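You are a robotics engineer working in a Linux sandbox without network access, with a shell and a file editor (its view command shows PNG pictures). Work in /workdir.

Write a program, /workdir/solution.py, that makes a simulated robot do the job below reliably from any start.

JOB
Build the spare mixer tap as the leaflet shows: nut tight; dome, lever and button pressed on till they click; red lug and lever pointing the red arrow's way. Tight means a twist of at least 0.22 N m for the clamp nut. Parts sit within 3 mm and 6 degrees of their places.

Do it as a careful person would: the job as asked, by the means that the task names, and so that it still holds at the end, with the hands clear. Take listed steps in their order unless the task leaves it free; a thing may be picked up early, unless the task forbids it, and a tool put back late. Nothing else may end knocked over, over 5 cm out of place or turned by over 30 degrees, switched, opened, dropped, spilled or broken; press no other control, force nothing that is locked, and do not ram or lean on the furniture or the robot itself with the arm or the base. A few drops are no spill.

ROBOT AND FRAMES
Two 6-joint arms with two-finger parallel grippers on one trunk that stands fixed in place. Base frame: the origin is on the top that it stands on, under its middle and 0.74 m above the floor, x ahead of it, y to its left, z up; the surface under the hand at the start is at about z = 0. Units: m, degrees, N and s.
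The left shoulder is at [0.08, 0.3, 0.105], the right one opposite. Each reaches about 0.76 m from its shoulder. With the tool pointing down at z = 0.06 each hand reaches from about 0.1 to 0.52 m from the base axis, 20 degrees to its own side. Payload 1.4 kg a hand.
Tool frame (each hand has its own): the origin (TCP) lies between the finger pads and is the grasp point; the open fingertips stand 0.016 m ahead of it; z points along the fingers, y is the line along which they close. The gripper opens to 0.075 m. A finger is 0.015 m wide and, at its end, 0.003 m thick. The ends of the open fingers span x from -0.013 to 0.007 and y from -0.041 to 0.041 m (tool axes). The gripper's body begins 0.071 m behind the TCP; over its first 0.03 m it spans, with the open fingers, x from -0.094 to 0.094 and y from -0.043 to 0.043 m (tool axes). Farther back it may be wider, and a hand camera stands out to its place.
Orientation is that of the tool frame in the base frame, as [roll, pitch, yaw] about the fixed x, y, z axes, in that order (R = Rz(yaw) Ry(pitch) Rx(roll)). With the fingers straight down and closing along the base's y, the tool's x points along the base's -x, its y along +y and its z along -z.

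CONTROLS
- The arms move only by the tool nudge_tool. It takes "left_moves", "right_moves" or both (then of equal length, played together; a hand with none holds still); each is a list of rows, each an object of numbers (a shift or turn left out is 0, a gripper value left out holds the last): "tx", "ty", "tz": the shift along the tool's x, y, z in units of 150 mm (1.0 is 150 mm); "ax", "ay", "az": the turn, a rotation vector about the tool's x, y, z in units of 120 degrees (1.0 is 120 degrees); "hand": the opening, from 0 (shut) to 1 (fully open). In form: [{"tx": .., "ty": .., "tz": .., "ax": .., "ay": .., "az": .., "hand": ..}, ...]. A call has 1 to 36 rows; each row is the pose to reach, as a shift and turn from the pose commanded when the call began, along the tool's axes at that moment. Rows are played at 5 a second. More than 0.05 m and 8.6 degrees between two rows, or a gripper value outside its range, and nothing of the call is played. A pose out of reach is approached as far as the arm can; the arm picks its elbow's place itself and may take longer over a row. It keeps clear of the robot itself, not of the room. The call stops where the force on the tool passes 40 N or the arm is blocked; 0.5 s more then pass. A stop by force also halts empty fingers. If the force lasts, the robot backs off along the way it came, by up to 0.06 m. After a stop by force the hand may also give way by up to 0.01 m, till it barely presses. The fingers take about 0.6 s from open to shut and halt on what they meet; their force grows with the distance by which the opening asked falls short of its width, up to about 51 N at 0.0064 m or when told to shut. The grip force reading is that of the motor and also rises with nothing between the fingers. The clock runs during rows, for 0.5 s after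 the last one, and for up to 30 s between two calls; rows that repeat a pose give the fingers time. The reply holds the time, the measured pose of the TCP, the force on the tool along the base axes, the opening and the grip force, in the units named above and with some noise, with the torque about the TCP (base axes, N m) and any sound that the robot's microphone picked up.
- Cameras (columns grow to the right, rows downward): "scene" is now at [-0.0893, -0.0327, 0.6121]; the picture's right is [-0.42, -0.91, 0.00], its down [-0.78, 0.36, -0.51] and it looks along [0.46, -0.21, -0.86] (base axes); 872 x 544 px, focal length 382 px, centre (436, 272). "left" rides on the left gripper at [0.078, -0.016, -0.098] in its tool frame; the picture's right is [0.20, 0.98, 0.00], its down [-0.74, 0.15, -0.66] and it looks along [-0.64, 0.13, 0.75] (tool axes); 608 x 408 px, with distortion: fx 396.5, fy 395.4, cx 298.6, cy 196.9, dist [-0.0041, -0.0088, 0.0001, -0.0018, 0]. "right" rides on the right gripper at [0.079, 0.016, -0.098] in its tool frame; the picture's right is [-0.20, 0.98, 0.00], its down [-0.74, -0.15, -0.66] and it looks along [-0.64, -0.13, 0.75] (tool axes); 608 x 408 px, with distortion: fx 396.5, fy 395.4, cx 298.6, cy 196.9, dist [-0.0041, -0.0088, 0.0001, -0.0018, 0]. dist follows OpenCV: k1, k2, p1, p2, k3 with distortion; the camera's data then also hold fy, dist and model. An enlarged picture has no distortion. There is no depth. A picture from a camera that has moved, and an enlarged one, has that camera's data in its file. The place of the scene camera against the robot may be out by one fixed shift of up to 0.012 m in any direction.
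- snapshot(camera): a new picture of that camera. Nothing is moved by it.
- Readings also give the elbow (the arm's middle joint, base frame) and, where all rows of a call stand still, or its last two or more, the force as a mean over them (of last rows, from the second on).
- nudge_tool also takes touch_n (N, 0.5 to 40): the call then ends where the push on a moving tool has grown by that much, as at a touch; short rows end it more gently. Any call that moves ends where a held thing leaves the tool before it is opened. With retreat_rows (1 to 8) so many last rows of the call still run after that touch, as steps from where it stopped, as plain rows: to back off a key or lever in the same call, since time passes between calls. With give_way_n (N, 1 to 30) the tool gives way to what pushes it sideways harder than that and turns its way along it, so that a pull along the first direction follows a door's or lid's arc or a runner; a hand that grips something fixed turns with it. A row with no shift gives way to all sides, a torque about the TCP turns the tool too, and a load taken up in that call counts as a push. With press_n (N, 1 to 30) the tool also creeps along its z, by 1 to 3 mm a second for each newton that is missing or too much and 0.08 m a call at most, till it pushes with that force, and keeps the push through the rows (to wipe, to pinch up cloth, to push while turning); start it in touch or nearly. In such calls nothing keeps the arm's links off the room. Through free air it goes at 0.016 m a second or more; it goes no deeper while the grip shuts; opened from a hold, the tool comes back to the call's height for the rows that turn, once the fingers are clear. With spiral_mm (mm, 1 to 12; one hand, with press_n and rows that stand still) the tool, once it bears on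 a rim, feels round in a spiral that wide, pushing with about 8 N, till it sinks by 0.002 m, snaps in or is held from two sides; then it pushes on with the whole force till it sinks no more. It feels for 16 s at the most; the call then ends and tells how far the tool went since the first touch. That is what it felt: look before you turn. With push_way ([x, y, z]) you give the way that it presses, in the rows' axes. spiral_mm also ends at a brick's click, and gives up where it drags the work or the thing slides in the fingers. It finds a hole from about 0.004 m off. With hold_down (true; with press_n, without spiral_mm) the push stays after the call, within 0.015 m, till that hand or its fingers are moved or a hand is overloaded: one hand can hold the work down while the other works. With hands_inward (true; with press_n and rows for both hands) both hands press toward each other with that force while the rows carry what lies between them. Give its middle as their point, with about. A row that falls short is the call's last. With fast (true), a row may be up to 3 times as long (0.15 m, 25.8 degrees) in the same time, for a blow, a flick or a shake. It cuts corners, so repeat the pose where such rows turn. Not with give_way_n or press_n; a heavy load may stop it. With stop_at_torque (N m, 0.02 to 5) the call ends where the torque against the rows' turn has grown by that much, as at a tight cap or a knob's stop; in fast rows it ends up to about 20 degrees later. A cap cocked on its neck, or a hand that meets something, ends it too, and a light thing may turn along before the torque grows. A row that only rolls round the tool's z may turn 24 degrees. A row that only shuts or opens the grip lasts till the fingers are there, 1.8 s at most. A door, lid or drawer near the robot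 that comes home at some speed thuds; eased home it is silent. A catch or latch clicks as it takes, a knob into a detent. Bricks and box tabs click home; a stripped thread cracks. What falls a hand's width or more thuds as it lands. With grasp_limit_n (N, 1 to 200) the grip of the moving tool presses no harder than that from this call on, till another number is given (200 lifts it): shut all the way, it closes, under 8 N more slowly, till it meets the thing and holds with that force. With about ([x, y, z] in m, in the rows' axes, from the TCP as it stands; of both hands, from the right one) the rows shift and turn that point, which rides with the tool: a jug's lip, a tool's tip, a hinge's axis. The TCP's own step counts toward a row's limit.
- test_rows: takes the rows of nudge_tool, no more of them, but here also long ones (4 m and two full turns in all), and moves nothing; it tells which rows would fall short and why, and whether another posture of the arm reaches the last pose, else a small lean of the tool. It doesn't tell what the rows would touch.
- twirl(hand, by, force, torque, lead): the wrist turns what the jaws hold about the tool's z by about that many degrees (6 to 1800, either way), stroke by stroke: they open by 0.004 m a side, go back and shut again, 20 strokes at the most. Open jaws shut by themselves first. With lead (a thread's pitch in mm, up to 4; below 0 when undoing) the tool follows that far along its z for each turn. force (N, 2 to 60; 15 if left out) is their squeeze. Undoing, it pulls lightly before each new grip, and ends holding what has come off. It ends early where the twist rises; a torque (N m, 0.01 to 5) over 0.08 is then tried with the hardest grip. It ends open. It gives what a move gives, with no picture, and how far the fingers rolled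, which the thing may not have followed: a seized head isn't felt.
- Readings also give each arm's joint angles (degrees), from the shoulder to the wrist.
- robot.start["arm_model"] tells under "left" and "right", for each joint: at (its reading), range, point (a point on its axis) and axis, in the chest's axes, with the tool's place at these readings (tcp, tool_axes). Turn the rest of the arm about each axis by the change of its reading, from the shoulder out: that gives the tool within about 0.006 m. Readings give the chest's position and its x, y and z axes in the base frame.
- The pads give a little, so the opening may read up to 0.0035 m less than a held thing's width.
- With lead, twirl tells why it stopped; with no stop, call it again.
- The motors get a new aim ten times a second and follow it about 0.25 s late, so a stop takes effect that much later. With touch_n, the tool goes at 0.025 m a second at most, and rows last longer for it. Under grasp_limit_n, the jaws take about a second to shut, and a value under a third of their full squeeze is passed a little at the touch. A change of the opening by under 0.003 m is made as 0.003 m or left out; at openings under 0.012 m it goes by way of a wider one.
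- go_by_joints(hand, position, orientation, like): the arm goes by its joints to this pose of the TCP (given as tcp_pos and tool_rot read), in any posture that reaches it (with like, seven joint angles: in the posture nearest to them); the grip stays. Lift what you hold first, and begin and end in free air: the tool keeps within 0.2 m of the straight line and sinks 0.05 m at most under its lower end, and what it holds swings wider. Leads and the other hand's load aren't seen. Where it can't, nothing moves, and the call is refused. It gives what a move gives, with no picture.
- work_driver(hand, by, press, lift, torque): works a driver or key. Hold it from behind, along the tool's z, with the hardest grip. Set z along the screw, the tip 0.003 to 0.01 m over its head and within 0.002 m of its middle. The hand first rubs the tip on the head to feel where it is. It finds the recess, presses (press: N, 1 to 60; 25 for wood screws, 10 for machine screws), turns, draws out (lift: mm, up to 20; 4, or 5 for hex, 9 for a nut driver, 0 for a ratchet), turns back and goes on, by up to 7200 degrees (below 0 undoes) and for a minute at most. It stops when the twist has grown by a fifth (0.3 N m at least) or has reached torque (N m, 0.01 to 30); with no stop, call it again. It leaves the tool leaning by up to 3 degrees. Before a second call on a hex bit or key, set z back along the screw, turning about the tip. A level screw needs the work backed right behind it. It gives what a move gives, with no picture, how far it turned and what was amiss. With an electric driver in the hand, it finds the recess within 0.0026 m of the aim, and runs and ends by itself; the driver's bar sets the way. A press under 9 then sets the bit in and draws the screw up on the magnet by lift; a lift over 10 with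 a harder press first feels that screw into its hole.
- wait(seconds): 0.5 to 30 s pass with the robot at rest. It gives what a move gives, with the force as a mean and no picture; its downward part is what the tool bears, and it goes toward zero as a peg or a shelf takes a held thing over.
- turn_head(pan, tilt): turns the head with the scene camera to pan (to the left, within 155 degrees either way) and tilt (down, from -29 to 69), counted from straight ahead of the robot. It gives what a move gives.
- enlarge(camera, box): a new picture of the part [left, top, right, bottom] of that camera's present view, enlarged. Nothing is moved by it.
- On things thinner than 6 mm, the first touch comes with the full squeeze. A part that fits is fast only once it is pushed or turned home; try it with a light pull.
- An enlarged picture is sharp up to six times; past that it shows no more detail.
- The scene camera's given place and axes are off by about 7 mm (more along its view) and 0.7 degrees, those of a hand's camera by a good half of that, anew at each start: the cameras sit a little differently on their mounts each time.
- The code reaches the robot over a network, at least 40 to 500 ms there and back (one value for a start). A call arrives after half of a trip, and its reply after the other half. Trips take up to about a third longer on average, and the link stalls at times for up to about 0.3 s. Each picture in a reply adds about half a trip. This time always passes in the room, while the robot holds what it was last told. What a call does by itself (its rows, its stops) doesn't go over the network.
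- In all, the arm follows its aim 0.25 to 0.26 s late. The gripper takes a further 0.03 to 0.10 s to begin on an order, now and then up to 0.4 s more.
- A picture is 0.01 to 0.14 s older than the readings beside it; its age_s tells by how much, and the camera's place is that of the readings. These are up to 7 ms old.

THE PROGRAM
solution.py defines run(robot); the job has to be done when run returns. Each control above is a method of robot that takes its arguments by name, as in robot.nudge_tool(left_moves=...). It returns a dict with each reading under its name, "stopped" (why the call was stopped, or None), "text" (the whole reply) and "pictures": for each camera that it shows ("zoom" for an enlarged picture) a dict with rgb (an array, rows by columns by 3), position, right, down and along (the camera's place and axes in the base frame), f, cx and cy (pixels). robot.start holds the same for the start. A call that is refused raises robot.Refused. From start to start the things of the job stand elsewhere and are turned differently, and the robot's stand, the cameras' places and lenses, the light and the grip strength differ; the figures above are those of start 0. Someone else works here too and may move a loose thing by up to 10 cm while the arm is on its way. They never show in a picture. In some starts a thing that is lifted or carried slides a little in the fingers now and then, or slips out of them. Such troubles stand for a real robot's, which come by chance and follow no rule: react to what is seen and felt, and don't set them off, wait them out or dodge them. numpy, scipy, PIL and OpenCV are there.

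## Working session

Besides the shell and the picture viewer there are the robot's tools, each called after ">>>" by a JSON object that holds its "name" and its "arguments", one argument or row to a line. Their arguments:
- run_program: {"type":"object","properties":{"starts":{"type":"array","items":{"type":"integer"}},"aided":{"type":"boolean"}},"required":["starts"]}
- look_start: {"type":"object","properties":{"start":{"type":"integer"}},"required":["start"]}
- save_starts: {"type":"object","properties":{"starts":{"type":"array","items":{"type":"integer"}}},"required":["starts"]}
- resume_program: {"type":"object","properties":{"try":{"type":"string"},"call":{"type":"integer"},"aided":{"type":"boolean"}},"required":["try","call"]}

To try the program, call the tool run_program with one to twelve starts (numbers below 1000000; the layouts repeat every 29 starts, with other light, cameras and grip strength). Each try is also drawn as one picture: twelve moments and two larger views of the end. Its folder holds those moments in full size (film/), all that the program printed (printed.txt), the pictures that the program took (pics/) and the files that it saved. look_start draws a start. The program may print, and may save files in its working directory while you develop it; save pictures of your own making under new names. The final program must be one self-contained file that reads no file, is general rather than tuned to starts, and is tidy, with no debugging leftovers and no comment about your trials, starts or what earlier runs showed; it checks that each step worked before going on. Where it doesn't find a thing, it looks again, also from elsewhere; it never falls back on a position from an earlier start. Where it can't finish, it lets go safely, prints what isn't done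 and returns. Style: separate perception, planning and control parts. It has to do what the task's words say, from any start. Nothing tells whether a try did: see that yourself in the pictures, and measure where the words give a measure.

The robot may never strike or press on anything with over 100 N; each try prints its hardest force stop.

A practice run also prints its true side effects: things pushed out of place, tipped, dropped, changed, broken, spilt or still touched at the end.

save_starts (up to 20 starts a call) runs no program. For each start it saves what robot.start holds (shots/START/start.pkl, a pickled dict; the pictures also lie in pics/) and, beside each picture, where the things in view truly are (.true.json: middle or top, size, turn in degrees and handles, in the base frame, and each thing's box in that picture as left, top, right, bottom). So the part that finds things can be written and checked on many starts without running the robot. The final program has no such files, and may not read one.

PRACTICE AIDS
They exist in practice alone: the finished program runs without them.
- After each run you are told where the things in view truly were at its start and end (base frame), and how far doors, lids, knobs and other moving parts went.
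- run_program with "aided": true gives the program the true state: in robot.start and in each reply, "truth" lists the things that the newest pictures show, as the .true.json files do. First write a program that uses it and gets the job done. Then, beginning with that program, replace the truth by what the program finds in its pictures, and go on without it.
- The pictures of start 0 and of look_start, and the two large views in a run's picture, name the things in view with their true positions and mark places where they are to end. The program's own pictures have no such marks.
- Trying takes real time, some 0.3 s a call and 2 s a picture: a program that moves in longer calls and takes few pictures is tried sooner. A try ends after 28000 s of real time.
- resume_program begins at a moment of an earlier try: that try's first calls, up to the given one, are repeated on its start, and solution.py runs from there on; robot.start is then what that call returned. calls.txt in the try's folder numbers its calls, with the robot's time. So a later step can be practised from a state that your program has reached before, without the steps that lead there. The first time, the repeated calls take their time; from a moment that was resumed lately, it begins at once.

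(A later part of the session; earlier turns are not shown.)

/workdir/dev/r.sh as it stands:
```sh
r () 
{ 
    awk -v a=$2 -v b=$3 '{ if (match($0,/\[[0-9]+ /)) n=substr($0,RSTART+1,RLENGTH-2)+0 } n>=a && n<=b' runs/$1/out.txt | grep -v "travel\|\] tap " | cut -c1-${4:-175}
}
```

```bash
cd /workdir; sed -n 1,620p src/f_planning.py
```

```text
# ======================================================================================
# PLANNING: the room and the free paths through it
# ======================================================================================

FAR = 0.05
TRUNK_FOOT = disc(58, 0, 70)
ROBOT_SOLIDS = [TRUNK_FOOT, rod((0, 50), (-130, 560), 30), disc(110, 520, 700, x=-110)]
ARM_FOOT = [disc(55, -105, 40), block(-38, 38, -102, 102, -105, -95)]
BARRED = [TRUNK_FOOT, rod((-15, 50), (-170, 560), 39)] + [
    solid for base in ARM_BASES.values() for solid in placed([block(-37, 37, -112, 112, -105, -42)], base)]
SCENE_EYE = np.array([-0.09, -0.02, 0.61])
FOLDED = np.array([0, -30, 15, 70, 0, 0]) * DEG
PARKED = {"left": np.array([20, -40, 14, 15, 0, 0]) * DEG, "right": np.array([-20, -40, 14, 15, 0, 0]) * DEG}
BULK_BALLS = np.r_[BALL_FINGER == 0, np.ones(len(LINK_BALLS), bool)]
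FINGERTIP_BALLS = ~BULK_BALLS & np.r_[HAND_BALLS[:, 2] > -0.01, np.zeros(len(LINK_BALLS), bool)]


def other_side(side):
    return "left" if side == "right" else "right"


def distance(solids, points, radii=0.0):
    """Gap between each ball and the nearest solid, FAR at the most."""
    flat = points.reshape(-1, 3).astype(np.float32)
    reach = FAR + np.max(radii)
    gaps = np.full(len(flat), reach, np.float32)
    if not len(flat):
        return gaps.reshape(points.shape[:-1])
    columns, low, high = flat.T.copy(), flat.min(0), flat.max(0)
    for T, half, rounding in solids:
        middle, size = T[:3, 3], np.abs(T[:3, :3]) @ half + reach
        if (middle + size < low).any() or (middle - size > high).any():
            continue
        near = np.flatnonzero(np.abs(columns[2] - middle[2]) < size[2])
        for axis in (1, 0):
            near = near[np.abs(columns[axis, near] - middle[axis]) < size[axis]]
        x, y, z = (np.abs((flat[near] - middle) @ T[:3, :3]) - (half - (rounding, rounding, 0))).T
        side = np.hypot(np.maximum(x, 0), np.maximum(y, 0)) + np.minimum(np.maximum(x, y), 0) - rounding
        gap = np.hypot(np.maximum(side, 0), np.maximum(z, 0)) + np.minimum(np.maximum(side, z), 0)
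        gaps[near] = np.minimum(gaps[near], gap)
    return np.minimum(gaps.reshape(points.shape[:-1]) - radii, FAR)


def barred_gaps(side, q, opening, other_arm=()):
    """Gap of each ball to where the robot's controller, which goes by its readings, does not let it come: near
    the trunk, the arms' feet, the arm's own upper link and the other arm."""
    (T, points, _), centres, hand = forward(q), ball_centres(q, opening), slice(len(HAND_BALLS))
    centres[..., CAMERA_BALLS, :] = carried(T, np.array([(75, 19 if side == "right" else -19, -133)]) * MM)
    gaps = distance([*BARRED, *other_arm], apply(ARM_BASES[side], centres), BALL_RADII)
    way, reach = np.diff(points[..., :2, :], axis=-2) / UPPER_ARM, centres[..., hand, :] - points[..., :1, :]
    aside = reach - way * np.clip((reach * way).sum(-1, keepdims=True), 0, UPPER_ARM)
    gaps[..., hand] = np.minimum(gaps[..., hand], np.linalg.norm(aside, axis=-1) - BALL_RADII[hand] - 0.05)
    return gaps


def ball_solids(centres):
    """Solids for an arm whose balls stand at these centres."""
    chosen = np.r_[0, np.flatnonzero(BALL_FINGER < 0)[0], np.flatnonzero(BALL_RADII > 0.02)]
    return [(pose(centre), np.full(3, r), r) for centre, r in zip(centres[chosen], np.maximum(BALL_RADII[chosen], 0.04))]


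class Thing:
    """A shape at a pose; fitted once it is part of the tap, lost when it has been missed there."""

    def __init__(self, shape, T, fitted=False):
        self.shape, self.T, self.fitted, self.lost = shape, T, fitted, False

    def solids(self):
        return placed(self.shape.solids, self.T)

    def middle(self):
        return apply(self.T, self.shape.middle)


class Room:
    """What is known to stand on the table, the mat's borders and what lies beyond them, and the arms."""

    def __init__(self):
        self.things, self.walls, self.arms = [], [], {}
        self.board = self.mat = None

    def set_mat(self, borders):
        """A wall stands along the mat's far side, and other people's things lie beyond its ends."""
        self.mat, widths = borders, -borders[:, 2] - np.roll(borders[:, 2], 2)
        far = np.argmin(widths + 0.01 * borders[:, 2])
        self.walls = [solid for k, room, height in ((far, 0, 900), ((far + 1) % 4, 150, 180), (far - 1, 150, 180))
                      for solid in placed([block(room, room + 300, -1200, 1200, 0, height)],
                                          turn_z(math.atan2(borders[k, 1], borders[k, 0])) @ shift(x=-borders[k, 2]))]

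    def mat_cells(self):
        """Points all over the mat that are within reach and not under a thing."""
        cells = lattice(np.arange(-0.1, 0.8, 0.025), np.arange(-0.9, 0.9, 0.025), 0.006)
        reach = np.min([np.linalg.norm(cells - arm.base[:3, 3], axis=1) for arm in self.arms.values()], axis=0)
        return cells[(cells[:, :2] @ self.mat[:, :2].T + self.mat[:, 2] < -0.02).all(1) & (reach < 0.66)
                     & (distance(self.solids() + self.arm_feet(), cells) > 0.008)]

    def arm_feet(self):
        return [solid for arm in self.arms.values() for solid in placed(ARM_FOOT, arm.base)]

    def all(self, shape, fitted=False):
        return [thing for thing in self.things if thing.shape is shape and thing.fitted == fitted]

    def solids(self, without=(), fitted=True):
        return ROBOT_SOLIDS + self.walls + [solid for thing in self.things if thing not in without
                                            and (fitted or not thing.fitted) for solid in thing.solids()]

    def supports(self, but=None):
        """The flat solids on which a part may lie."""
        counts = {BOARD: 1, STAND: 1, REST: 3, GASKET: 1, PLATE: 1}
        return [solid for thing in self.things if thing is not but for solid in thing.solids()[:counts.get(thing.shape, 0)]]

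    def arm_solids(self, side, q):
        return ball_solids(self.arms[side].balls(q, FULL_OPENING)) + placed(ARM_FOOT, self.arms[side].base)

    def space(self, side, without=(), other=None):
        """The free space of one arm, with the other one parked or at the given joints."""
        idle = other_side(side)
        others = self.arm_solids(idle, PARKED[idle] if other is None else other)
        as_read = [] if other is None else ball_solids(apply(ARM_BASES[idle], ball_centres(other, FULL_OPENING)))
        return Space(self.arms[side], self.solids(without) + others, self.solids(without, fitted=False) + others, as_read)

    def tap_mesh(self, without=()):
        """The board with all that is fitted on it, in the board's frame."""
        return sum((thing.shape.mesh.at(inv(self.board.T) @ thing.T) for thing in self.things
                    if thing.fitted and thing is not self.board and thing not in without), BOARD.mesh)

    def seat(self, thing, height):
        """Notes a part as fitted at that height on the tap; the spout hangs a little in its bearing."""
        yaw = yaw_of(inv(self.board.T) @ thing.T) if thing.shape is SPOUT else 0.0
        thing.T = self.board.T @ shift(z=height) @ turn_z(yaw) @ turn_y(1.1 * DEG * (thing.shape is SPOUT))
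        thing.fitted = True

    def move_board(self, T):
        change = T @ inv(self.board.T)
        for thing in self.things:
            if thing.fitted:
                thing.T = change @ thing.T

    def on_tap(self, T):
        return norm(T[:2, 3] - self.board.T[:2, 3]) < 0.012 and T[2, 3] > 0.03 and tilt_of(T) < 25 * DEG

    def on_peg(self, thing):
        return thing.shape is SPOUT and tilt_of(thing.T) < 8 * DEG and not self.on_tap(thing.T)

    def lift(self, thing):
        """How far a thing has to be raised straight up before it is free."""
        if self.on_tap(thing.T):
            top = max(other.T[2, 3] + other.shape.top for other in self.things
                      if other.fitted and other.shape is not SPOUT)
            return max(0.01, top + 0.008 - thing.T[2, 3])
        return 0.08 if self.on_peg(thing) else 0.025


def apart(a, b):
    """Lengths of the moves from each of some sets of joints to each of some others."""
    return np.linalg.norm((np.array(a)[:, None] - np.array(b)) * (1.3, 1.3, 1, 0.7, 0.7, 0.5), axis=2)


def joined(corners):
    """A dense path of joints through these corner points."""
    return np.vstack([np.linspace(a, b, 25) for a, b in zip(corners, corners[1:])])


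def passable(a, b, free):
    q = np.linspace(a, b, 3 + int(np.abs(a - b).max() / 0.02))
    return free(q).all()


def grow_together(start, goal, free):
    """Grows a tree of free moves from each end till they meet; gives the way through them, or None."""
    chance, trees, count = np.random.default_rng(0), ([[start]], [[goal]]), 24
    for round_ in range(50):
        own, other = trees[round_ % 2], trees[1 - round_ % 2]
        tips = np.array([chain[-1] for chain in own])
        share = np.clip(chance.uniform(-0.5, 1.5, (count, 1)), 0, 1)
        aims = np.where(chance.random((count, 1)) < 0.6, start + share * (goal - start), chance.choice(tips, count))
        aims += min(0.6, 0.2 + 0.03 * round_) * (chance.normal(size=(count, 6)) * (0.6, 1, 1, 0.8, 0.5, 0.7)
                                                 - (0, 0.6, 0.2, 0.2, 0, 0))
        nearest = apart(aims, tips).argmin(1)
        steps = aims - tips[nearest]
        steps /= np.maximum(1, np.abs(steps).max(1, keepdims=True) / 0.4)
        ways = tips[nearest, None] + np.linspace(0.05, 1, 20)[:, None] * steps[:, None]
        passed = np.cumprod(free(ways.reshape(-1, 6)).reshape(count, -1), axis=1).sum(1)
        grown = [own[k] + [way[n - 1 if n == len(way) else 2 * n // 3]] for k, way, n in zip(nearest, ways, passed) if n > 3]
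        own += grown
        if grown:
            lengths = apart([chain[-1] for chain in grown], [chain[-1] for chain in other])
            for k in chance.permutation(len(grown))[:6]:
                way = grown[k] + other[lengths[k].argmin()][::-1]
                if passable(grown[k][-1], way[len(grown[k])], free):
                    return way[::-1] if round_ % 2 else way
    return None


def shortened(corners, free):
    """The same way with its detours cut off."""
    for _ in range(3):
        if len(corners) == 2:
            break
        points = [a + share * (b - a) for a, b in zip(corners, corners[1:]) for share in (0, 0.5)] + [corners[-1]]
        corners, k = [points[0]], 0
        while k < len(points) - 1:
            k = next((n for n in range(len(points) - 1, k + 2 - k % 2, -1) if passable(points[k], points[n], free)),
                     k + 2 - k % 2)
            corners.append(points[k])
    return corners


class Space:
    """Collision tests for one arm."""

    def __init__(self, arm, solids, loose=(), barred=()):
        self.arm, self.loose, self.barred = arm, loose, barred
        self.solids = solids + placed([block(-38, 38, -102, 102, -105, -98)], arm.base)
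        self.column = placed([disc(46, -105, 50)], arm.base)

    def gaps(self, q, opening):
        """Gap of each ball of hand and links to the room, the table and the robot itself."""
        centres, hand = self.arm.balls(q, opening), slice(len(HAND_BALLS))
        gaps = np.min([distance(self.solids, centres, BALL_RADII), centres[..., 2] - BALL_RADII,
                       barred_gaps(self.arm.side, q, opening, self.barred)], axis=0)
        gaps[..., hand] = np.minimum(gaps[..., hand], distance(self.column, centres[..., hand, :], BALL_RADII[hand]))
        return gaps

    def load_gap(self, T, shape, solids=None):
        """Least gap of a shape at these poses."""
        return distance((self.solids if solids is None else solids) + self.column, carried(T, shape.skin)).min(-1)

    def crowding(self, q, opening, give):
        """Cost of standing at these joints: nothing in free air, infinite within a margin of a collision; give is
        taken off that margin."""
        gaps = self.gaps(q, opening) + give
        cost = (np.clip(1 - gaps / np.where(FINGERTIP_BALLS, 0.005, 0.014), 0, 1) ** 2 *
                np.where(FINGERTIP_BALLS, 0.25, 1.5)).sum(-1)
        cost += 6 * np.clip(1 - gaps[..., BULK_BALLS].min(-1) / 0.007, 0, 1) ** 2
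        return np.where((gaps > np.where(FINGERTIP_BALLS, -0.0012, 0.002)).all(-1), cost, np.inf)

    def sight_gap(self, q, point, eye=SCENE_EYE):
        """How near the arm, save for its fingertips, comes to the line from an eye to a point."""
        centres, way = self.arm.balls(q, 0.03)[..., ~FINGERTIP_BALLS, :] - point, unit(eye - point)[..., None, :]
        along = np.maximum((centres * way).sum(-1, keepdims=True), 0)
        return (np.linalg.norm(centres - along * way, axis=-1) - BALL_RADII[~FINGERTIP_BALLS]).min(-1)

    def clearance(self, q, opening, load):
        gap = self.gaps(q, opening).min(-1)
        if load is not None:
            shape, held = load
            T = self.arm.tool(q) @ held
            gap = np.minimum(gap, np.minimum(self.load_gap(T, shape), carried(T, shape.skin)[..., 2].min(-1)))
        return gap

    def path(self, start, goal, opening, load=None, margin=0.022):
        """Corner points of a free way between two sets of joints, or None."""
        ends = np.array([start, goal])
        end_gaps, end_points = self.clearance(ends, opening, load), self.arm.tool(ends)[:, :3, 3]
        least = min(0, self.arm.margin(ends).min()) - 1e-6

        def free(q):
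            away = np.linalg.norm(self.arm.tool(q)[:, None, :3, 3] - end_points, axis=2)
            needed = np.minimum(margin, (0.7 * np.maximum(end_gaps, 0) + np.minimum(end_gaps, 0) + 0.2 * away).min(1))
            return (self.clearance(q, opening, load) >= needed - 0.0005) & (self.arm.margin(q) >= least)

        corners = [start, goal] if passable(start, goal, free) else grow_together(start, goal, free)
        if corners is None:
            return self.path(start, goal, opening, load, margin / 2) if margin > 0.008 else None
        return shortened(corners, free)

    def posture_cost(self, stations, least=2 * DEG, give=0.0):
        """Cost of tool poses that follow each other: stations are (stack of poses, openings or None)."""
        joints = [self.arm.joints(T) for T, _ in stations]
        margin = np.min([self.arm.margin(q) for q in joints], axis=0)
        cost = np.where(margin > least, 3 * np.clip(1 - margin / (10 * DEG), 0, 1) ** 2, np.inf)
        cost += 0.3 * np.nan_to_num(joints[0][..., 5] / 2) ** 2
        for q, (_, opening) in zip(joints, stations):
            if opening is not None:
                alive = np.isfinite(cost)
                cost[alive] += self.crowding(q[alive], np.broadcast_to(opening, cost.shape)[alive], give) / 2
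        return cost


def viewpoints(space, mark, near, far, margin, seed, leans=(-0.3, 0.8)):
    """Sets of joints, in free air, at which the hand's camera sees a point from a distance in that range."""
    arm, chance, count = space.arm, np.random.default_rng(seed), 6000
    toward = mark - arm.base[:3, 3]
< truncated lines 288-353 >
... np.abs(q - start).max(1) + 12 * np.minimum(share, 0.75))]


# ======================================================================================
# PLANNING: the leaflet's steps, and the grasps with which each part gets home
# ======================================================================================

BACK_OFF = 0.045
HOVER = 0.007
PRESS_FORCES = (9, 14, 18, 22, 26, 30, 34)
MOST_LAG = 0.11
LEANS = np.arange(-30, 46, 5) * DEG
HEADINGS, ACROSS = np.arange(0, 360, 10) * DEG, (90 * DEG, 270 * DEG)


def opened(width):
    return np.minimum(width + 0.016, FULL_OPENING)


def pinch(heading, lean, lowest, level, behind=0.0):
    """Tool pose whose fingers reach down to the height lowest and cross the part's axis at the height level,
    or as far behind it as given (millimetres)."""
    tip = lowest + 5.7 * abs(math.sin(lean))
    ahead = (level - tip) * math.tan(lean) - behind
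    return turn_z(heading) @ shift(ahead * MM, 0, tip * MM) @ tool_axes(0, lean) @ pose(-FINGERTIP)


def lean_cost(lean):
    return ((lean - 12 * DEG) / (25 * DEG)) ** 2 * 0.7


class Grasps:
    """Tool poses in a part's frame, from rows of (pose, width in millimetres, cost, family, fit for fitting).

    Grasps of one family differ only by the part's own symmetry.
    """

    def __init__(self, shape, rows):
        T, width, cost, family, fits = (np.array(column) for column in zip(*rows))
        width, keep = width * MM, np.ones(len(T), bool)
        for opening, back, least in ((width + 0.002, 0, -0.0007), (opened(width), 0, 0.002),
                                     (opened(width), BACK_OFF / 2, 0.002), (opened(width), BACK_OFF, 0.002)):
            gaps = distance(shape.solids, hand_ball_centres(T @ shift(z=-back), opening), HAND_BALLS[:, 3])
            keep &= (gaps > np.where(BALL_FINGER != 0, least, 0.006)).all(1)
        self.T, self.width, self.cost, self.fits = T[keep], width[keep], cost[keep], fits[keep]
        self.family = np.unique(family[keep], return_inverse=True)[1]
        self.first = np.unique(self.family, return_index=True)[1]


def round_grasps(width, depths, level, symmetric=True, fits=True):
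    """Grasps from all sides that reach down to the first depth, or to the second at least where a far leaning hand
    would touch the mat."""
    rows = []
    for i, lean in enumerate(np.arange(-40, 56, 5) * DEG):
        heights = hand_ball_centres(pinch(0, lean, depths[0], level), 0.05)[:, 2] - HAND_BALLS[:, 3]
        rise = max(0.0, 3 - heights[~FINGERTIP_BALLS[:len(heights)]].min() / MM)
        if depths[0] + rise <= depths[1]:
            rows += [(pinch(heading, lean, depths[0] + rise, max(level, depths[0] + rise + 5)), width,
                      lean_cost(lean) + 0.3 * rise, 100 * i + (0 if symmetric else k), fits)
                     for k, heading in enumerate(HEADINGS)]
    return rows


def plate_grasps(width, depths):
    """Grasps across a long plate, from (lowest, cost) pairs; far from its hole it can only be moved."""
    choices = [(lean, behind, *depth) for lean in LEANS for behind in (-92, -70, -45, -20, 0, 20, 35, 55, 75, 95)
               for depth in depths]
    return [(pinch(heading, lean, lowest, 6, behind), width, lean_cost(lean) + abs(behind) / 40 + cost, k, abs(behind) < 40)
            for k, (lean, behind, lowest, cost) in enumerate(choices) for heading in ACROSS]


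def cartridge_grasps():
    """The cartridge is fitted by its stem; round its body it can only be moved."""
    return round_grasps(28, (3, 20), 15, symmetric=False, fits=False) + [
        (pinch(k * 90 * DEG, lean, 35.5, 46), 7.0 if k % 2 else 10.2, lean_cost(lean) + 0.3 * (1 - k % 2),
         100 * i + 50 + k, True) for i, lean in enumerate(LEANS) for k in range(4)]


def spout_grasps():
    """Grasps round the pipe, from stations of (x, z, slope, width, depth short of the pads' middle, cost); away from
    the point of balance, or with the fingertips alone, the spout may droop in the fingers."""
    stations = ((97, 81, 40, 26, 0, 0), (78, 64.7, 40, 24.7, 0, 0.5), (60, 49.4, 40, 23.6, 0, 1.5),
                (117, 95.5, 33, 27, 0, 1.2), (134, 103.8, 24, 30, 0, 2.5),
                (88, 73.2, 40, 25.4, 7, 2), (69, 57, 40, 24.2, 7, 2.7))
    rows = [(shift(x * MM, 0, z * MM) @ turn_y(-slope * DEG) @ turn_x(roll * DEG) @ tool_axes(flip, lean * DEG)
             @ shift(2 * MM, 0, -short * MM), width, cost + (lean / 50) ** 2)
            for x, z, slope, width, short, cost in stations
            for flip in (0, math.pi) for roll in range(-90, 91, 15) for lean in range(-45, 46, 15)]
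    return [row + (k, True) for k, row in enumerate(rows)]


def pickups(frame, width, past, headings=HEADINGS):
    """Grasps for a part that lies upset: they close across a frame's z at these headings, come from all round and
    reach that far past its origin."""
    return [(frame @ tool_axes(heading, lean * DEG) @ pose(past * MM * UP - FINGERTIP), width, 0.0, 0, False)
            for heading in headings for lean in range(0, 360, 15)]


class Step:
    """One picture of the leaflet. Heights (millimetres) are those of the part's origin: where it meets the
    tap, where it has been led onto each narrow place, and where it comes to rest. A part that clicks on has
    a crown: the height of its top, the gap between the fingertips that press on it and the force that it may take.
    A snug one has to be lined up from two sides."""

    def __init__(self, shape, grasps, squeeze, yaws, heights, rest=np.eye(4), crown=None, snug=False, upset=None):
        self.shape, self.grasps, self.squeeze, self.snug = shape, Grasps(shape, grasps), squeeze, snug
        self.pickups = Grasps(shape, upset) if upset else self.grasps
        self.yaws, self.rest, self.crown = np.array(yaws), rest, crown
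        self.entry, *self.stages, self.home = np.array(heights) * MM
        self.keyed = len(yaws) < 3

    def targets(self, board):
        return np.array([board @ shift(z=self.home) @ turn_z(yaw) for yaw in self.yaws])


def leaflet_steps():
    ring, any_ring = round_grasps(48, (0, 2.5), 10.5), pickups(shift(z=4 * MM), 48, 4)
    any_cartridge = sum((pickups(turn_z(aside * DEG) @ shift(1.7 * MM, 0, 15 * MM), 31, 6, ACROSS)
                         for aside in range(-20, 21, 10)), pickups(shift(z=12 * MM), 28, 6))
    handle = HANDLE @ shift(x=30 * MM) @ turn_y(90 * DEG)
    any_lever = (pickups(shift(z=9 * MM), 36, 6) + pickups(handle, 13.3, 3, (0, math.pi))
                 + pickups(handle, 4.6, 5, ACROSS))
    return [Step(GASKET, plate_grasps(56, ((-1.5, 0), (0, 1))), 20, (0, math.pi), (POST_TOP, 119, 100, 55, DECK)),
            Step(PLATE, plate_grasps(55, ((0, 0),)), 50, (0, math.pi), (POST_TOP, 119, 100, 56, 45)),
            Step(RING, ring, 16, HEADINGS, (POST_TOP, 119, 100, 62, 56), upset=any_ring),
            Step(SPOUT, spout_grasps(), 60, HEADINGS, (POST_TOP, 119, 109, 99, 88, 77, 69, 64),
                 rest=shift(z=12.3 * MM) @ turn_y(30 * DEG), snug=True),
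            Step(RING, ring, 16, HEADINGS, (POST_TOP, 119, 105.2), upset=any_ring),
            Step(CARTRIDGE, cartridge_grasps(), 30, (0,), (POST_TOP, 119, 109, 105), snug=True,
                 upset=any_cartridge),
            Step(NUT, round_grasps(43, (3, 11), 14), 35, HEADINGS, (156.5, 131, 121), upset=pickups(shift(z=7 * MM), 43, 6)),
            Step(DOME, round_grasps(50, (2, 10), 13), 60, HEADINGS, (156.5, 138, 126, 114.5), crown=(25.7, 26, 24),
                 upset=pickups(shift(z=8 * MM), 50, 7)),
            Step(LEVER, round_grasps(36, (2, 12), 13, symmetric=False), 60, (0,), (156.5, 149, 141), crown=(22, 16, 24),
                 snug=True, upset=any_lever),
            Step(BUTTON, round_grasps(17, (0, 2.5), 9), 60, HEADINGS, (168.5, 164), crown=(10.5, 0, 18), snug=True,
                 upset=pickups(shift(z=2.5 * MM), 17, 3))]


def taking_costs(space, T, lift, grasps, chosen):
    """Cost of taking (or setting down) a thing at pose T with each chosen grasp."""
    at, width = T @ grasps.T[chosen], grasps.width[chosen]
    cost = space.posture_cost([(at, opened(width)), (at @ shift(z=-BACK_OFF / 2), opened(width)),
                               (at @ shift(z=-BACK_OFF), opened(width)), (raised(at, lift), width)])
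    alive = np.isfinite(cost)
    gaps = barred_gaps(space.arm.side, space.arm.joints(at[alive]), opened(width[alive]))
    cost[alive] += 3 * np.clip(1 - gaps.min(-1) / 0.012, 0, 1)
    return cost


def lag_of(q, asked):
    """How far the tool stands from where it is asked to be; at more than MOST_LAG the robot takes it for blocked."""
    return np.linalg.norm(forward(asked)[0][..., :3, 3] - forward(q)[0][..., :3, 3], axis=-1)


def pressing_costs(space, T, force):
    """Cost of pressing down at these tool poses, for which the soft arm has to be asked far beyond them."""
    q = space.arm.joints(T)
    asked = q + strain(q, np.r_[-force * UP, 0, 0, 0])
    return np.nan_to_num(np.clip((lag_of(q, asked) - MOST_LAG) / 0.01 + 1, 0, 5)) + 3 * (joint_margin(asked) < 0)


def fitting_costs(space, step, board, grips, widths, measured=False):
    """Cost of fitting a part held by each grip (tool in the part's frame), for each of the step's yaws. A grip that
    has been measured needs less margin than one that is only planned."""
    least, give, back = (1 * DEG, 0.003, 0.6 * BACK_OFF) if measured else (3.5 * DEG, 0.0, BACK_OFF)
    targets, rise = step.targets(board), step.entry + HOVER - step.home
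    gap = np.minimum(space.load_gap(targets, step.shape, space.loose),
                     space.load_gap(raised(targets, rise), step.shape, space.loose))
    at, width = targets[None] @ grips[:, None], widths[:, None]
    low = raised(at, dip(at, step.home + 0.001))
    cost = space.posture_cost([(low, opened(width)), (raised(at, rise), width), (raised(at, rise / 2), width),
                               (low @ shift(z=-back), opened(width))], least, give)
    cost += np.where(gap > 0.004, 2 * np.clip(1 - gap / 0.04, 0, 1) ** 2, np.inf)
    if step.crown:
        cost += pressing_costs(space, at, step.crown[2])
    if step.shape is SPOUT:
        alive = np.isfinite(cost)
        gap = space.sight_gap(space.arm.joints(raised(at[alive], rise)), apply(board, (0, 0, step.entry + 0.03)))
        cost[alive] += np.where(gap > 0.015, 2 * np.clip(1 - gap / 0.05, 0, 1), np.inf)
        cost += 0.4 * np.abs(wrap(step.yaws))
    return cost


def family_costs(space, step, board):
    """Cost of fitting the part with a grasp of each family."""
    grasps = step.grasps
    costs, first = np.full(len(grasps.first), np.inf), grasps.first[grasps.fits[grasps.first]]
    costs[grasps.family[first]] = fitting_costs(space, step, board, grasps.T[first], grasps.width[first]).min(1)
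    return costs


def free_spots(room, thing, rest, yaws):
    """Poses on the mat at which the thing could be set down, and how cramped each is."""
    spots = np.array([shift(x, y) @ turn_z(yaw) @ rest for x in np.arange(0.12, 0.55, 0.035)
                      for y in np.arange(-0.65, 0.65, 0.035) for yaw in yaws])
    skins = carried(spots, thing.shape.skin)
    gap = distance(room.solids([thing]) + room.arm_feet(), skins).min(1)
    on_mat = (skins[:, :, :2] @ room.mat[:, :2].T + room.mat[:, 2] < -0.03).all((1, 2))
    keep = (gap > 0.012) & on_mat
    return spots[keep], 2 * (1 - gap[keep] / FAR) ** 2


class Carry:
    """Which arm takes a part with which of some grasps; if it can't go home like that, the spot at which it is
    set down, or else that it is handed over."""

    def __init__(self, cost, side, grasps, index, spot=None, handed=False):
        self.cost, self.side, self.spot, self.handed = cost, side, spot, handed
        self.grip, self.width = grasps.T[index], grasps.width[index]


class Fines:
    """The grips, as (side, grip, amount), with which a part could not be taken where it lies or was not fitted."""

    def __init__(self):
        self.taking, self.fitting = [], []


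def fined(fines, side, grasps):
    """What each grasp costs an arm for being like grips that did not work."""
    total = np.zeros(len(grasps.T))
    for arm, grip, amount in fines:
        angle = np.arccos(np.clip(np.einsum("nij,ij->n", grasps.T[:, :3, :3], grip[:3, :3]) / 2 - 0.5, -1, 1))
        away = np.linalg.norm(grasps.T[:, :3, 3] - grip[:3, 3], axis=1)
        total += (arm == side) * amount * np.clip(1 - np.hypot(angle / (35 * DEG), away / 0.08), 0, 1)
    return total


def plan_carry(room, thing, step, fines):
    """The cheapest way home for a part: at once, by way of the mat, or from hand to hand."""
    grasps, spaces, takes, fits, plans = step.grasps, {}, {}, {}, []
    for side in room.arms:
        spaces[side] = space = room.space(side, [thing])
        takes[side] = grasps.cost + fined(fines.taking, side, grasps) \
            + taking_costs(space, thing.T, room.lift(thing), grasps, slice(None))
        fits[side] = fined(fines.fitting, side, grasps) + family_costs(space, step, room.board.T)[grasps.family]
        plans.append(Carry((takes[side] + fits[side]).min(), side, grasps, (takes[side] + fits[side]).argmin()))
    if min(plan.cost for plan in plans) > 5.5 + min(fit.min() for fit in fits.values()):
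        plans += plan_relays(room, thing, step, spaces, takes, fits)
    if min(plan.cost for plan in plans) > (16 if tilt_of(thing.T) < 35 * DEG else 8):
        plans += [plan for side in room.arms for plan in plan_hand_overs(room, thing, step, side, fines)]
    return min(plans, key=lambda plan: plan.cost)


def plan_relays(room, thing, step, spaces, takes, fits):
    """Carries to spots on the mat from which the part can be taken anew and fitted."""
    grasps = step.grasps
    spots, cramped = free_spots(room, thing, step.rest, HEADINGS[::3] if step.keyed or step.shape is SPOUT else [0])
    depth = np.minimum(0, (hand_ball_centres(step.rest @ grasps.T, opened(grasps.width))[..., 2] - HAND_BALLS[:, 3]).min(1))
    legs = []
    for setting_down in (True, False):
        options = {}
        for side, space in spaces.items():
            by_family = np.full(len(grasps.first), np.inf)
            np.minimum.at(by_family, grasps.family, takes[side])
            cost = np.where(depth < -0.0012, np.inf, by_family[grasps.family] if setting_down else fits[side] + grasps.cost)
            usable = np.flatnonzero(cost < cost.min() + 3) if np.isfinite(cost.min()) else []
            if len(usable):
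                chosen = usable[::math.ceil(len(usable) / 47)]
                at = spots[:, None] @ grasps.T[chosen]
                reach = space.posture_cost([(at, None), (raised(at, 0.03), None)])
                options[side] = chosen, cost[chosen], (reach + cost[chosen]).min(1)
        if not options:
            return []
        legs.append(options)
    hopes = cramped + sum(np.min([hope for _, _, hope in options.values()], axis=0) for options in legs)
    hopes += np.linalg.norm(spots[:, :2, 3] - thing.T[:2, 3], axis=1)
    plans = []
```

```bash
cd /workdir; ls runs/043_start152 | tr '\n' ' '; . dev/r.sh; r 043_start152 278 352 200
```

```text
calls.txt film film.png fit_005_front.jpg fit_007_board.jpg fit_009_front.jpg fit_010_front.jpg fit_011_front.jpg fit_012_front.jpg fit_013_front.jpg fit_014_front.jpg fit_015_front.jpg fit_016_front.jpg fit_017_front.jpg fit_018_front.jpg fit_019_front.jpg fit_020_front.jpg fit_021_front.jpg fit_028_board.jpg fit_030_board.jpg fit_032_board.jpg fit_034_board.jpg fit_036_board.jpg fit_039_front.jpg fit_046_board.jpg fit_048_board.jpg fit_051_board.jpg fit_053_board.jpg fit_055_board.jpg fit_058_front.jpg fit_061_front.jpg fit_067_held.jpg fit_071_held.jpg fit_074_held.jpg fit_085_ontap.jpg fit_088_front.jpg fit_098_front.jpg fit_100_ontap.jpg fit_101_front.jpg fit_101_ident.jpg fit_102_front.jpg fit_102_ident.jpg fit_103_front.jpg fit_103_ident.jpg fit_104_front.jpg fit_104_ident.jpg fit_105_front.jpg fit_105_ident.jpg fit_107_front.jpg fit_107_ident.jpg fit_110_front.jpg fit_120_held.jpg fit_124_held.jpg fit_137_ontap.jpg fit_140_front.jpg fit_146_held.jpg fit_149_held.jpg fit_166_ontap.jpg fit_169_front.jpg fit_180_held.jpg fit_186_held.jpg fit_186_tri.jpg fit_190_held.jpg fit_190_tri.jpg fit_193_held.jpg fit_193_tri.jpg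 fit_210_ontap.jpg fit_211_ontap.jpg fit_227_ontap.jpg fit_230_front.jpg fit_238_held.jpg fit_240_held.jpg fit_252_ontap.jpg fit_255_front.jpg fit_263_held.jpg fit_268_held.jpg fit_268_tri.jpg fit_280_ontap.jpg fit_283_front.jpg fit_297_front.jpg fit_299_ontap.jpg fit_300_front.jpg fit_300_ident.jpg fit_302_front.jpg fit_302_ident.jpg fit_303_ontap.jpg fit_306_front.jpg fit_308_ontap.jpg fit_309_front.jpg fit_309_ident.jpg fit_310_front.jpg fit_310_ident.jpg fit_311_front.jpg fit_311_ident.jpg fit_312_front.jpg fit_312_ident.jpg fit_313_front.jpg fit_313_ident.jpg fit_315_front.jpg fit_315_ident.jpg fit_316_ontap.jpg fit_319_front.jpg fit_321_ontap.jpg fit_322_front.jpg fit_322_ident.jpg fit_323_front.jpg fit_323_ident.jpg fit_324_front.jpg fit_324_ident.jpg fit_325_front.jpg fit_325_ident.jpg fit_326_front.jpg fit_326_ident.jpg fit_328_front.jpg fit_328_ident.jpg fit_329_front.jpg fit_329_ident.jpg fit_332_board.jpg fit_333_front.jpg fit_333_ident.jpg fit_334_front.jpg fit_334_ident.jpg fit_337_board.jpg fit_338_front.jpg fit_338_ident.jpg fit_339_front.jpg fit_339_ident.jpg fit_346_front.jpg fit_346_ident.jpg fit_348_ontap.jpg fit_351_front.jpg fit_353_ontap.jpg fit_354_front.jpg fit_354_ident.jpg fit_355_front.jpg fit_355_ident.jpg fit_356_front.jpg fit_356_ident.jpg fit_357_front.jpg fit_357_ident.jpg fit_358_front.jpg fit_358_ident.jpg fit_360_front.jpg fit_360_ident.jpg fit_361_ontap.jpg fit_364_front.jpg fit_366_ontap.jpg fit_367_front.jpg fit_367_ident.jpg fit_368_front.jpg fit_368_ident.jpg fit_369_front.jpg fit_369_ident.jpg fit_370_front.jpg fit_370_ident.jpg fit_371_front.jpg fit_371_ident.jpg fit_373_front.jpg fit_373_ident.jpg fit_374_front.jpg fit_374_ident.jpg fit_377_front.jpg fit_377_ident.jpg fit_378_front.jpg fit_378_ident.jpg fit_381_front.jpg fit_381_ident.jpg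 fit_382_front.jpg fit_382_ident.jpg fit_387_front.jpg fit_387_ident.jpg fit_389_ontap.jpg fit_392_front.jpg fit_394_ontap.jpg fit_395_front.jpg fit_395_ident.jpg fit_396_front.jpg fit_396_ident.jpg fit_397_front.jpg fit_397_ident.jpg fit_398_front.jpg fit_398_ident.jpg fit_399_front.jpg fit_399_ident.jpg fit_401_front.jpg fit_401_ident.jpg fit_402_ontap.jpg fit_405_front.jpg fit_407_ontap.jpg fit_408_front.jpg fit_408_ident.jpg fit_409_front.jpg fit_409_ident.jpg fit_410_front.jpg fit_410_ident.jpg fit_411_front.jpg fit_411_ident.jpg fit_412_front.jpg fit_412_ident.jpg fit_414_front.jpg fit_414_ident.jpg fit_415_front.jpg fit_415_ident.jpg fit_418_front.jpg fit_418_ident.jpg fit_419_front.jpg fit_419_ident.jpg fit_420_front.jpg fit_420_ident.jpg fit_423_front.jpg fit_423_ident.jpg fit_424_front.jpg fit_424_ident.jpg fit_429_front.jpg fit_429_ident.jpg fit_431_ontap.jpg fit_434_front.jpg fit_438_front.jpg fit_440_ontap.jpg fit_441_front.jpg fit_441_ident.jpg fit_442_front.jpg fit_442_ident.jpg fit_443_front.jpg fit_443_ident.jpg fit_444_front.jpg fit_444_ident.jpg fit_445_front.jpg fit_445_ident.jpg fit_447_front.jpg fit_447_ident.jpg fit_448_ontap.jpg fit_451_front.jpg fit_453_ontap.jpg fit_454_front.jpg fit_454_ident.jpg fit_455_front.jpg fit_455_ident.jpg fit_456_front.jpg fit_456_ident.jpg fit_457_front.jpg fit_457_ident.jpg fit_458_front.jpg fit_458_ident.jpg fit_460_front.jpg fit_460_ident.jpg fit_461_front.jpg fit_461_ident.jpg fit_464_front.jpg fit_464_ident.jpg fit_465_front.jpg fit_465_ident.jpg fit_468_front.jpg fit_468_ident.jpg fit_469_front.jpg fit_469_ident.jpg fit_476_front.jpg fit_476_ident.jpg fit_478_ontap.jpg fit_481_front.jpg fit_483_ontap.jpg fit_484_front.jpg fit_484_ident.jpg fit_485_front.jpg fit_485_ident.jpg fit_486_front.jpg fit_486_ident.jpg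 fit_487_front.jpg fit_487_ident.jpg fit_488_front.jpg fit_488_ident.jpg fit_490_front.jpg fit_490_ident.jpg fit_491_ontap.jpg fit_494_front.jpg fit_496_ontap.jpg fit_497_front.jpg fit_497_ident.jpg fit_498_front.jpg fit_498_ident.jpg fit_499_front.jpg fit_499_ident.jpg fit_500_front.jpg fit_500_ident.jpg fit_501_front.jpg fit_501_ident.jpg fit_503_front.jpg fit_503_ident.jpg fit_504_front.jpg fit_504_ident.jpg fit_507_front.jpg fit_507_ident.jpg fit_508_front.jpg fit_508_ident.jpg fit_509_front.jpg fit_509_ident.jpg fit_512_front.jpg fit_512_ident.jpg fit_513_front.jpg fit_513_ident.jpg fit_518_front.jpg fit_518_ident.jpg fit_520_ontap.jpg fit_523_front.jpg fit_525_ontap.jpg fit_526_front.jpg fit_526_ident.jpg fit_527_front.jpg fit_527_ident.jpg fit_528_front.jpg fit_528_ident.jpg fit_529_front.jpg fit_529_ident.jpg fit_530_front.jpg fit_530_ident.jpg fit_532_front.jpg fit_532_ident.jpg log.pkl out.txt pics printed.txt solution.py state_058_gasket.pkl state_085_deck_plate.pkl state_137_bearing_ring.pkl state_166_spout.pkl state_210_bearing_ring.pkl state_252_cartridge.pkl state_280_clamp_nut.pkl [280 420s] ontap cartridge 0.82 213 [ -0.08   0.26 105.17  -0.33   0.3    0.49]
== [281 420s] clamp nut [442.7   55.06   0.17] left 0.1  None
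[283 425s] front clamp nut 0.83 310 [442.52  55.37   3.08] 0 0 [-0.18  0.31  2.91 -0.08 -0.18  0.  ]
   [286 429s] settled miss [-0.85  1.09 -3.54  0.49  0.25  0.25] F [ 2.6 -0.5  0.5] M [ 0.   -0.03  0.04] op 59.0 0.1
   [288 431s] settled miss [-0.64  0.09 -0.88  0.18  0.17  0.03] F [-0.3 -0.8 -0.1] M [0.03 0.02 0.02] op 59.0 0.0
   [289 433s] fingers miss [ 0.27 -0.8  -0.74  0.1  -0.09 -0.22] F [ 0.5  0.8 -0.7] M [-0.04  0.04  0.02] op 43.0 32.9
  [291 436.5] stopped in row 8 (left hand): the held thing left the tool; the commanded pose is now the measured one heard: thud | stopped in row 8 (left hand): the held thing left the tool; the comma
Trying again, as the clamp nut slipped out of the fingers.
   [293 439s] fingers miss [ 0.5   0.29 -0.28 -0.07  0.05  0.04] F [0.4 0.1 0. ] M [0.   0.01 0.02] op 16.0 0.0
[297 444s] front board 0.95 339 [311.16 125.08  -0.28] -180 0 [ 0.25  0.08 -0.28  0.01 -0.08  0.  ]
   forget clamp nut [408.83  38.83 218.2 ]
[299 444s] ontap clamp nut 0.26 83 [   0.03    0.17  119.8    -0.01   -0.21 -161.84]
[300 444s] front clamp nut 0.33 124 [464.57 111.65   2.78] -0 0 [ 2.57 -1.35  2.78  0.19 -0.02 -0.  ]
[300 444s] IDENT clamp nut 0.83 289 [479.54 115.08  18.2 ] t179
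[302 444s] front clamp nut 0.81 283 [476.27 114.34  21.74] 99 179 [-3.27 -0.74  3.53  0.14 -0.01  0.  ]
[302 444s] IDENT clamp nut 0.82 285 [479.32 115.06  18.42] t179
== survey [302 444s] lack [] 272 28
== spout yaw 29.999999999999996
[303 444s] ontap spout 0.87 175 [ 0.25 -0.04 65.6  -0.42  1.88 27.97]
== [304 444s] clamp nut [479.32 115.06  18.42] left inf  None
Trying again, as the clamp nut cannot be taken where it lies.
[306 444s] front board 0.95 339 [311.19 125.1   -0.33] -180 0 [ 0.28  0.09 -0.33  0.01 -0.1   0.  ]
   forget clamp nut [479.32 115.06  18.42]
[308 444s] ontap clamp nut 0.25 76 [  0.08  -0.07 116.16   0.32  -0.04 -70.56]
[309 444s] front clamp nut 0.07 27 [ 49.14 220.24  -1.92] -0 0 [-4.86 -3.76 -1.92 -0.03 -0.01 -0.  ]
[309 444s] IDENT clamp nut 0.19 66 [ 45.65 196.84  19.86] t89
[310 444s] front clamp nut 0.09 34 [ 73.06 212.37   0.78] -0 0 [ 1.06  0.37  0.78  0.25  0.01 -0.  ]
[310 444s] IDENT clamp nut 0.21 72 [ 70.13 196.86  19.87] t88
[311 444s] front clamp nut 0.12 44 [  47.51 -216.99   -2.34] 0 0 [-3.49 -2.99 -2.34 -0.3  -0.05  0.  ]
[311 444s] IDENT clamp nut 0.58 199 [  43.3  -196.39   19.94] t73
[312 444s] front clamp nut 0.11 43 [  70.95 -224.02   -2.08] 0 0 [-1.05 -7.02 -2.08 -0.08  0.06  0.  ]
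[312 444s] IDENT clamp nut 0.65 224 [  67.58 -196.44   19.  ] t74
[313 444s] front clamp nut 0.81 282 [476.6  114.44  21.36] 108 179 [-2.72 -0.63  2.95  0.06 -0.07 -0.  ]
[313 444s] IDENT clamp nut 0.81 282 [479.36 115.08  18.36] t179
[315 444s] front clamp nut 0.81 281 [476.6  114.44  21.35] 107 179 [-2.76 -0.63  2.99  0.04 -0.03 -0.  ]
[315 444s] IDENT clamp nut 0.81 281 [479.36 115.08  18.35] t179
== survey [315 444s] lack [] 272 29
== spout yaw 29.999999999999996
[316 444s] ontap spout 0.91 182 [ 0.25 -0.04 65.58 -0.44  1.88 27.96]
== [317 444s] clamp nut [479.36 115.08  18.35] left inf  None
Trying again, as the clamp nut cannot be taken where it lies.
[319 444s] front board 0.96 342 [311.18 125.1   -0.32] -180 0 [ 0.27  0.09 -0.32  0.02 -0.09  0.  ]
   forget clamp nut [479.36 115.08  18.35]
[321 444s] ontap clamp nut 0.27 86 [ -0.04   0.26 119.75  -0.05  -0.23 -72.9 ]
[322 444s] front clamp nut 0.08 30 [ 49.02 219.71  -0.56] 0 0 [-4.98 -4.29 -0.56  0.16  0.06  0.  ]
[322 444s] IDENT clamp nut 0.20 70 [ 44.87 196.79  19.67] t88
[323 444s] front clamp nut 0.13 51 [  70.22 -223.31    0.37] -0 0 [ 4.22  5.69  0.37 -0.04  0.03 -0.  ]
[323 444s] IDENT clamp nut 0.67 231 [  87.99 -218.21   25.92] t106
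[324 444s] front clamp nut 0.08 32 [ 73.1  206.43  -0.21] -0 0 [ 1.1  -5.57 -0.21  0.16 -0.06 -0.  ]
[324 444s] IDENT clamp nut 0.18 61 [ 70.35 196.62  19.99] t89
[325 444s] front clamp nut 0.13 51 [  41.83 -222.32   -0.39] -0 0 [ 2.83 -2.32 -0.39  0.1  -0.18 -0.  ]
[325 444s] IDENT clamp nut 0.24 88 [  43.65 -218.78   19.96] t89
[326 444s] front clamp nut 0.82 287 [476.49 114.4   21.49] 105 179 [-2.87 -0.68  3.14 -0.03 -0.02 -0.  ]
[326 444s] IDENT clamp nut 0.82 287 [479.25 115.04  18.49] t179
[328 444s] front clamp nut 0.32 120 [464.61 111.73   2.68] -0 0 [ 2.61 -1.27  2.68  0.14  0.04 -0.  ]
[328 444s] IDENT clamp nut 0.83 291 [479.32 115.01  18.48] t179
[329 444s] front clamp nut 0.61 228 [475.49 114.31   6.05] -0 1 [-7.51  4.31  6.05  0.11  0.61 -0.  ]
[329 444s] IDENT clamp nut 0.79 277 [479.37 115.11  18.32] t179
[332 484s] board 0.68 237 [ 2.68 -0.53  2.14  0.   -0.21  0.08]
[333 484s] front clamp nut 0.38 145 [464.77 110.47  -2.14] -0 1 [ 2.77  0.47 -2.14 -0.38  0.58 -0.  ]
[333 484s] IDENT clamp nut 0.69 242 [478.93 114.6   18.55] t179
[334 484s] front clamp nut 0.60 225 [474.15 113.37   6.98] 0 1 [-5.85 -5.63  6.98  0.3   0.71  0.  ]
[334 484s] IDENT clamp nut 0.66 232 [479.   114.63  18.43] t179
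[337 489s] board 0.70 315 [-0.94  1.17  0.38  0.07 -0.03 -0.03]
[338 489s] front clamp nut 0.31 115 [470.49 113.81  -3.77] 0 0 [ 8.49  0.81 -3.77  0.04  0.3   0.  ]
[338 489s] IDENT clamp nut 0.84 294 [479.55 114.94  18.07] t179
[339 489s] front clamp nut 0.62 226 [476.25 114.56   5.2 ] 0 1 [-6.75  4.56  5.2   0.04  0.61  0.  ]
[339 489s] IDENT clamp nut 0.81 282 [479.33 114.89  18.36] t179
== survey [341 493s] lack ['clamp nut'] 226 29
[346 505s] front clamp nut 0.36 136 [483.03 117.79  -4.53] -0 0 [12.03  4.79 -4.53 -0.03  0.22 -0.  ]
[346 505s] IDENT clamp nut 0.67 234 [481.61 117.58  18.06] t179
== survey [347 512s] lack [] 211 32
== spout yaw 29.999999999999996
[348 512s] ontap spout 0.86 166 [ 0.18 -0.05 66.16  0.23  1.95 28.36]
== [349 512s] clamp nut [481.61 117.58  18.06] left inf  None
Trying again, as the clamp nut cannot be taken where it lies.
[351 512s] front board 0.94 336 [311.26 125.17  -0.36] -180 0 [ 0.35  0.16 -0.36  0.04 -0.09  0.01]
   forget clamp nut [481.61 117.58  18.06]
```

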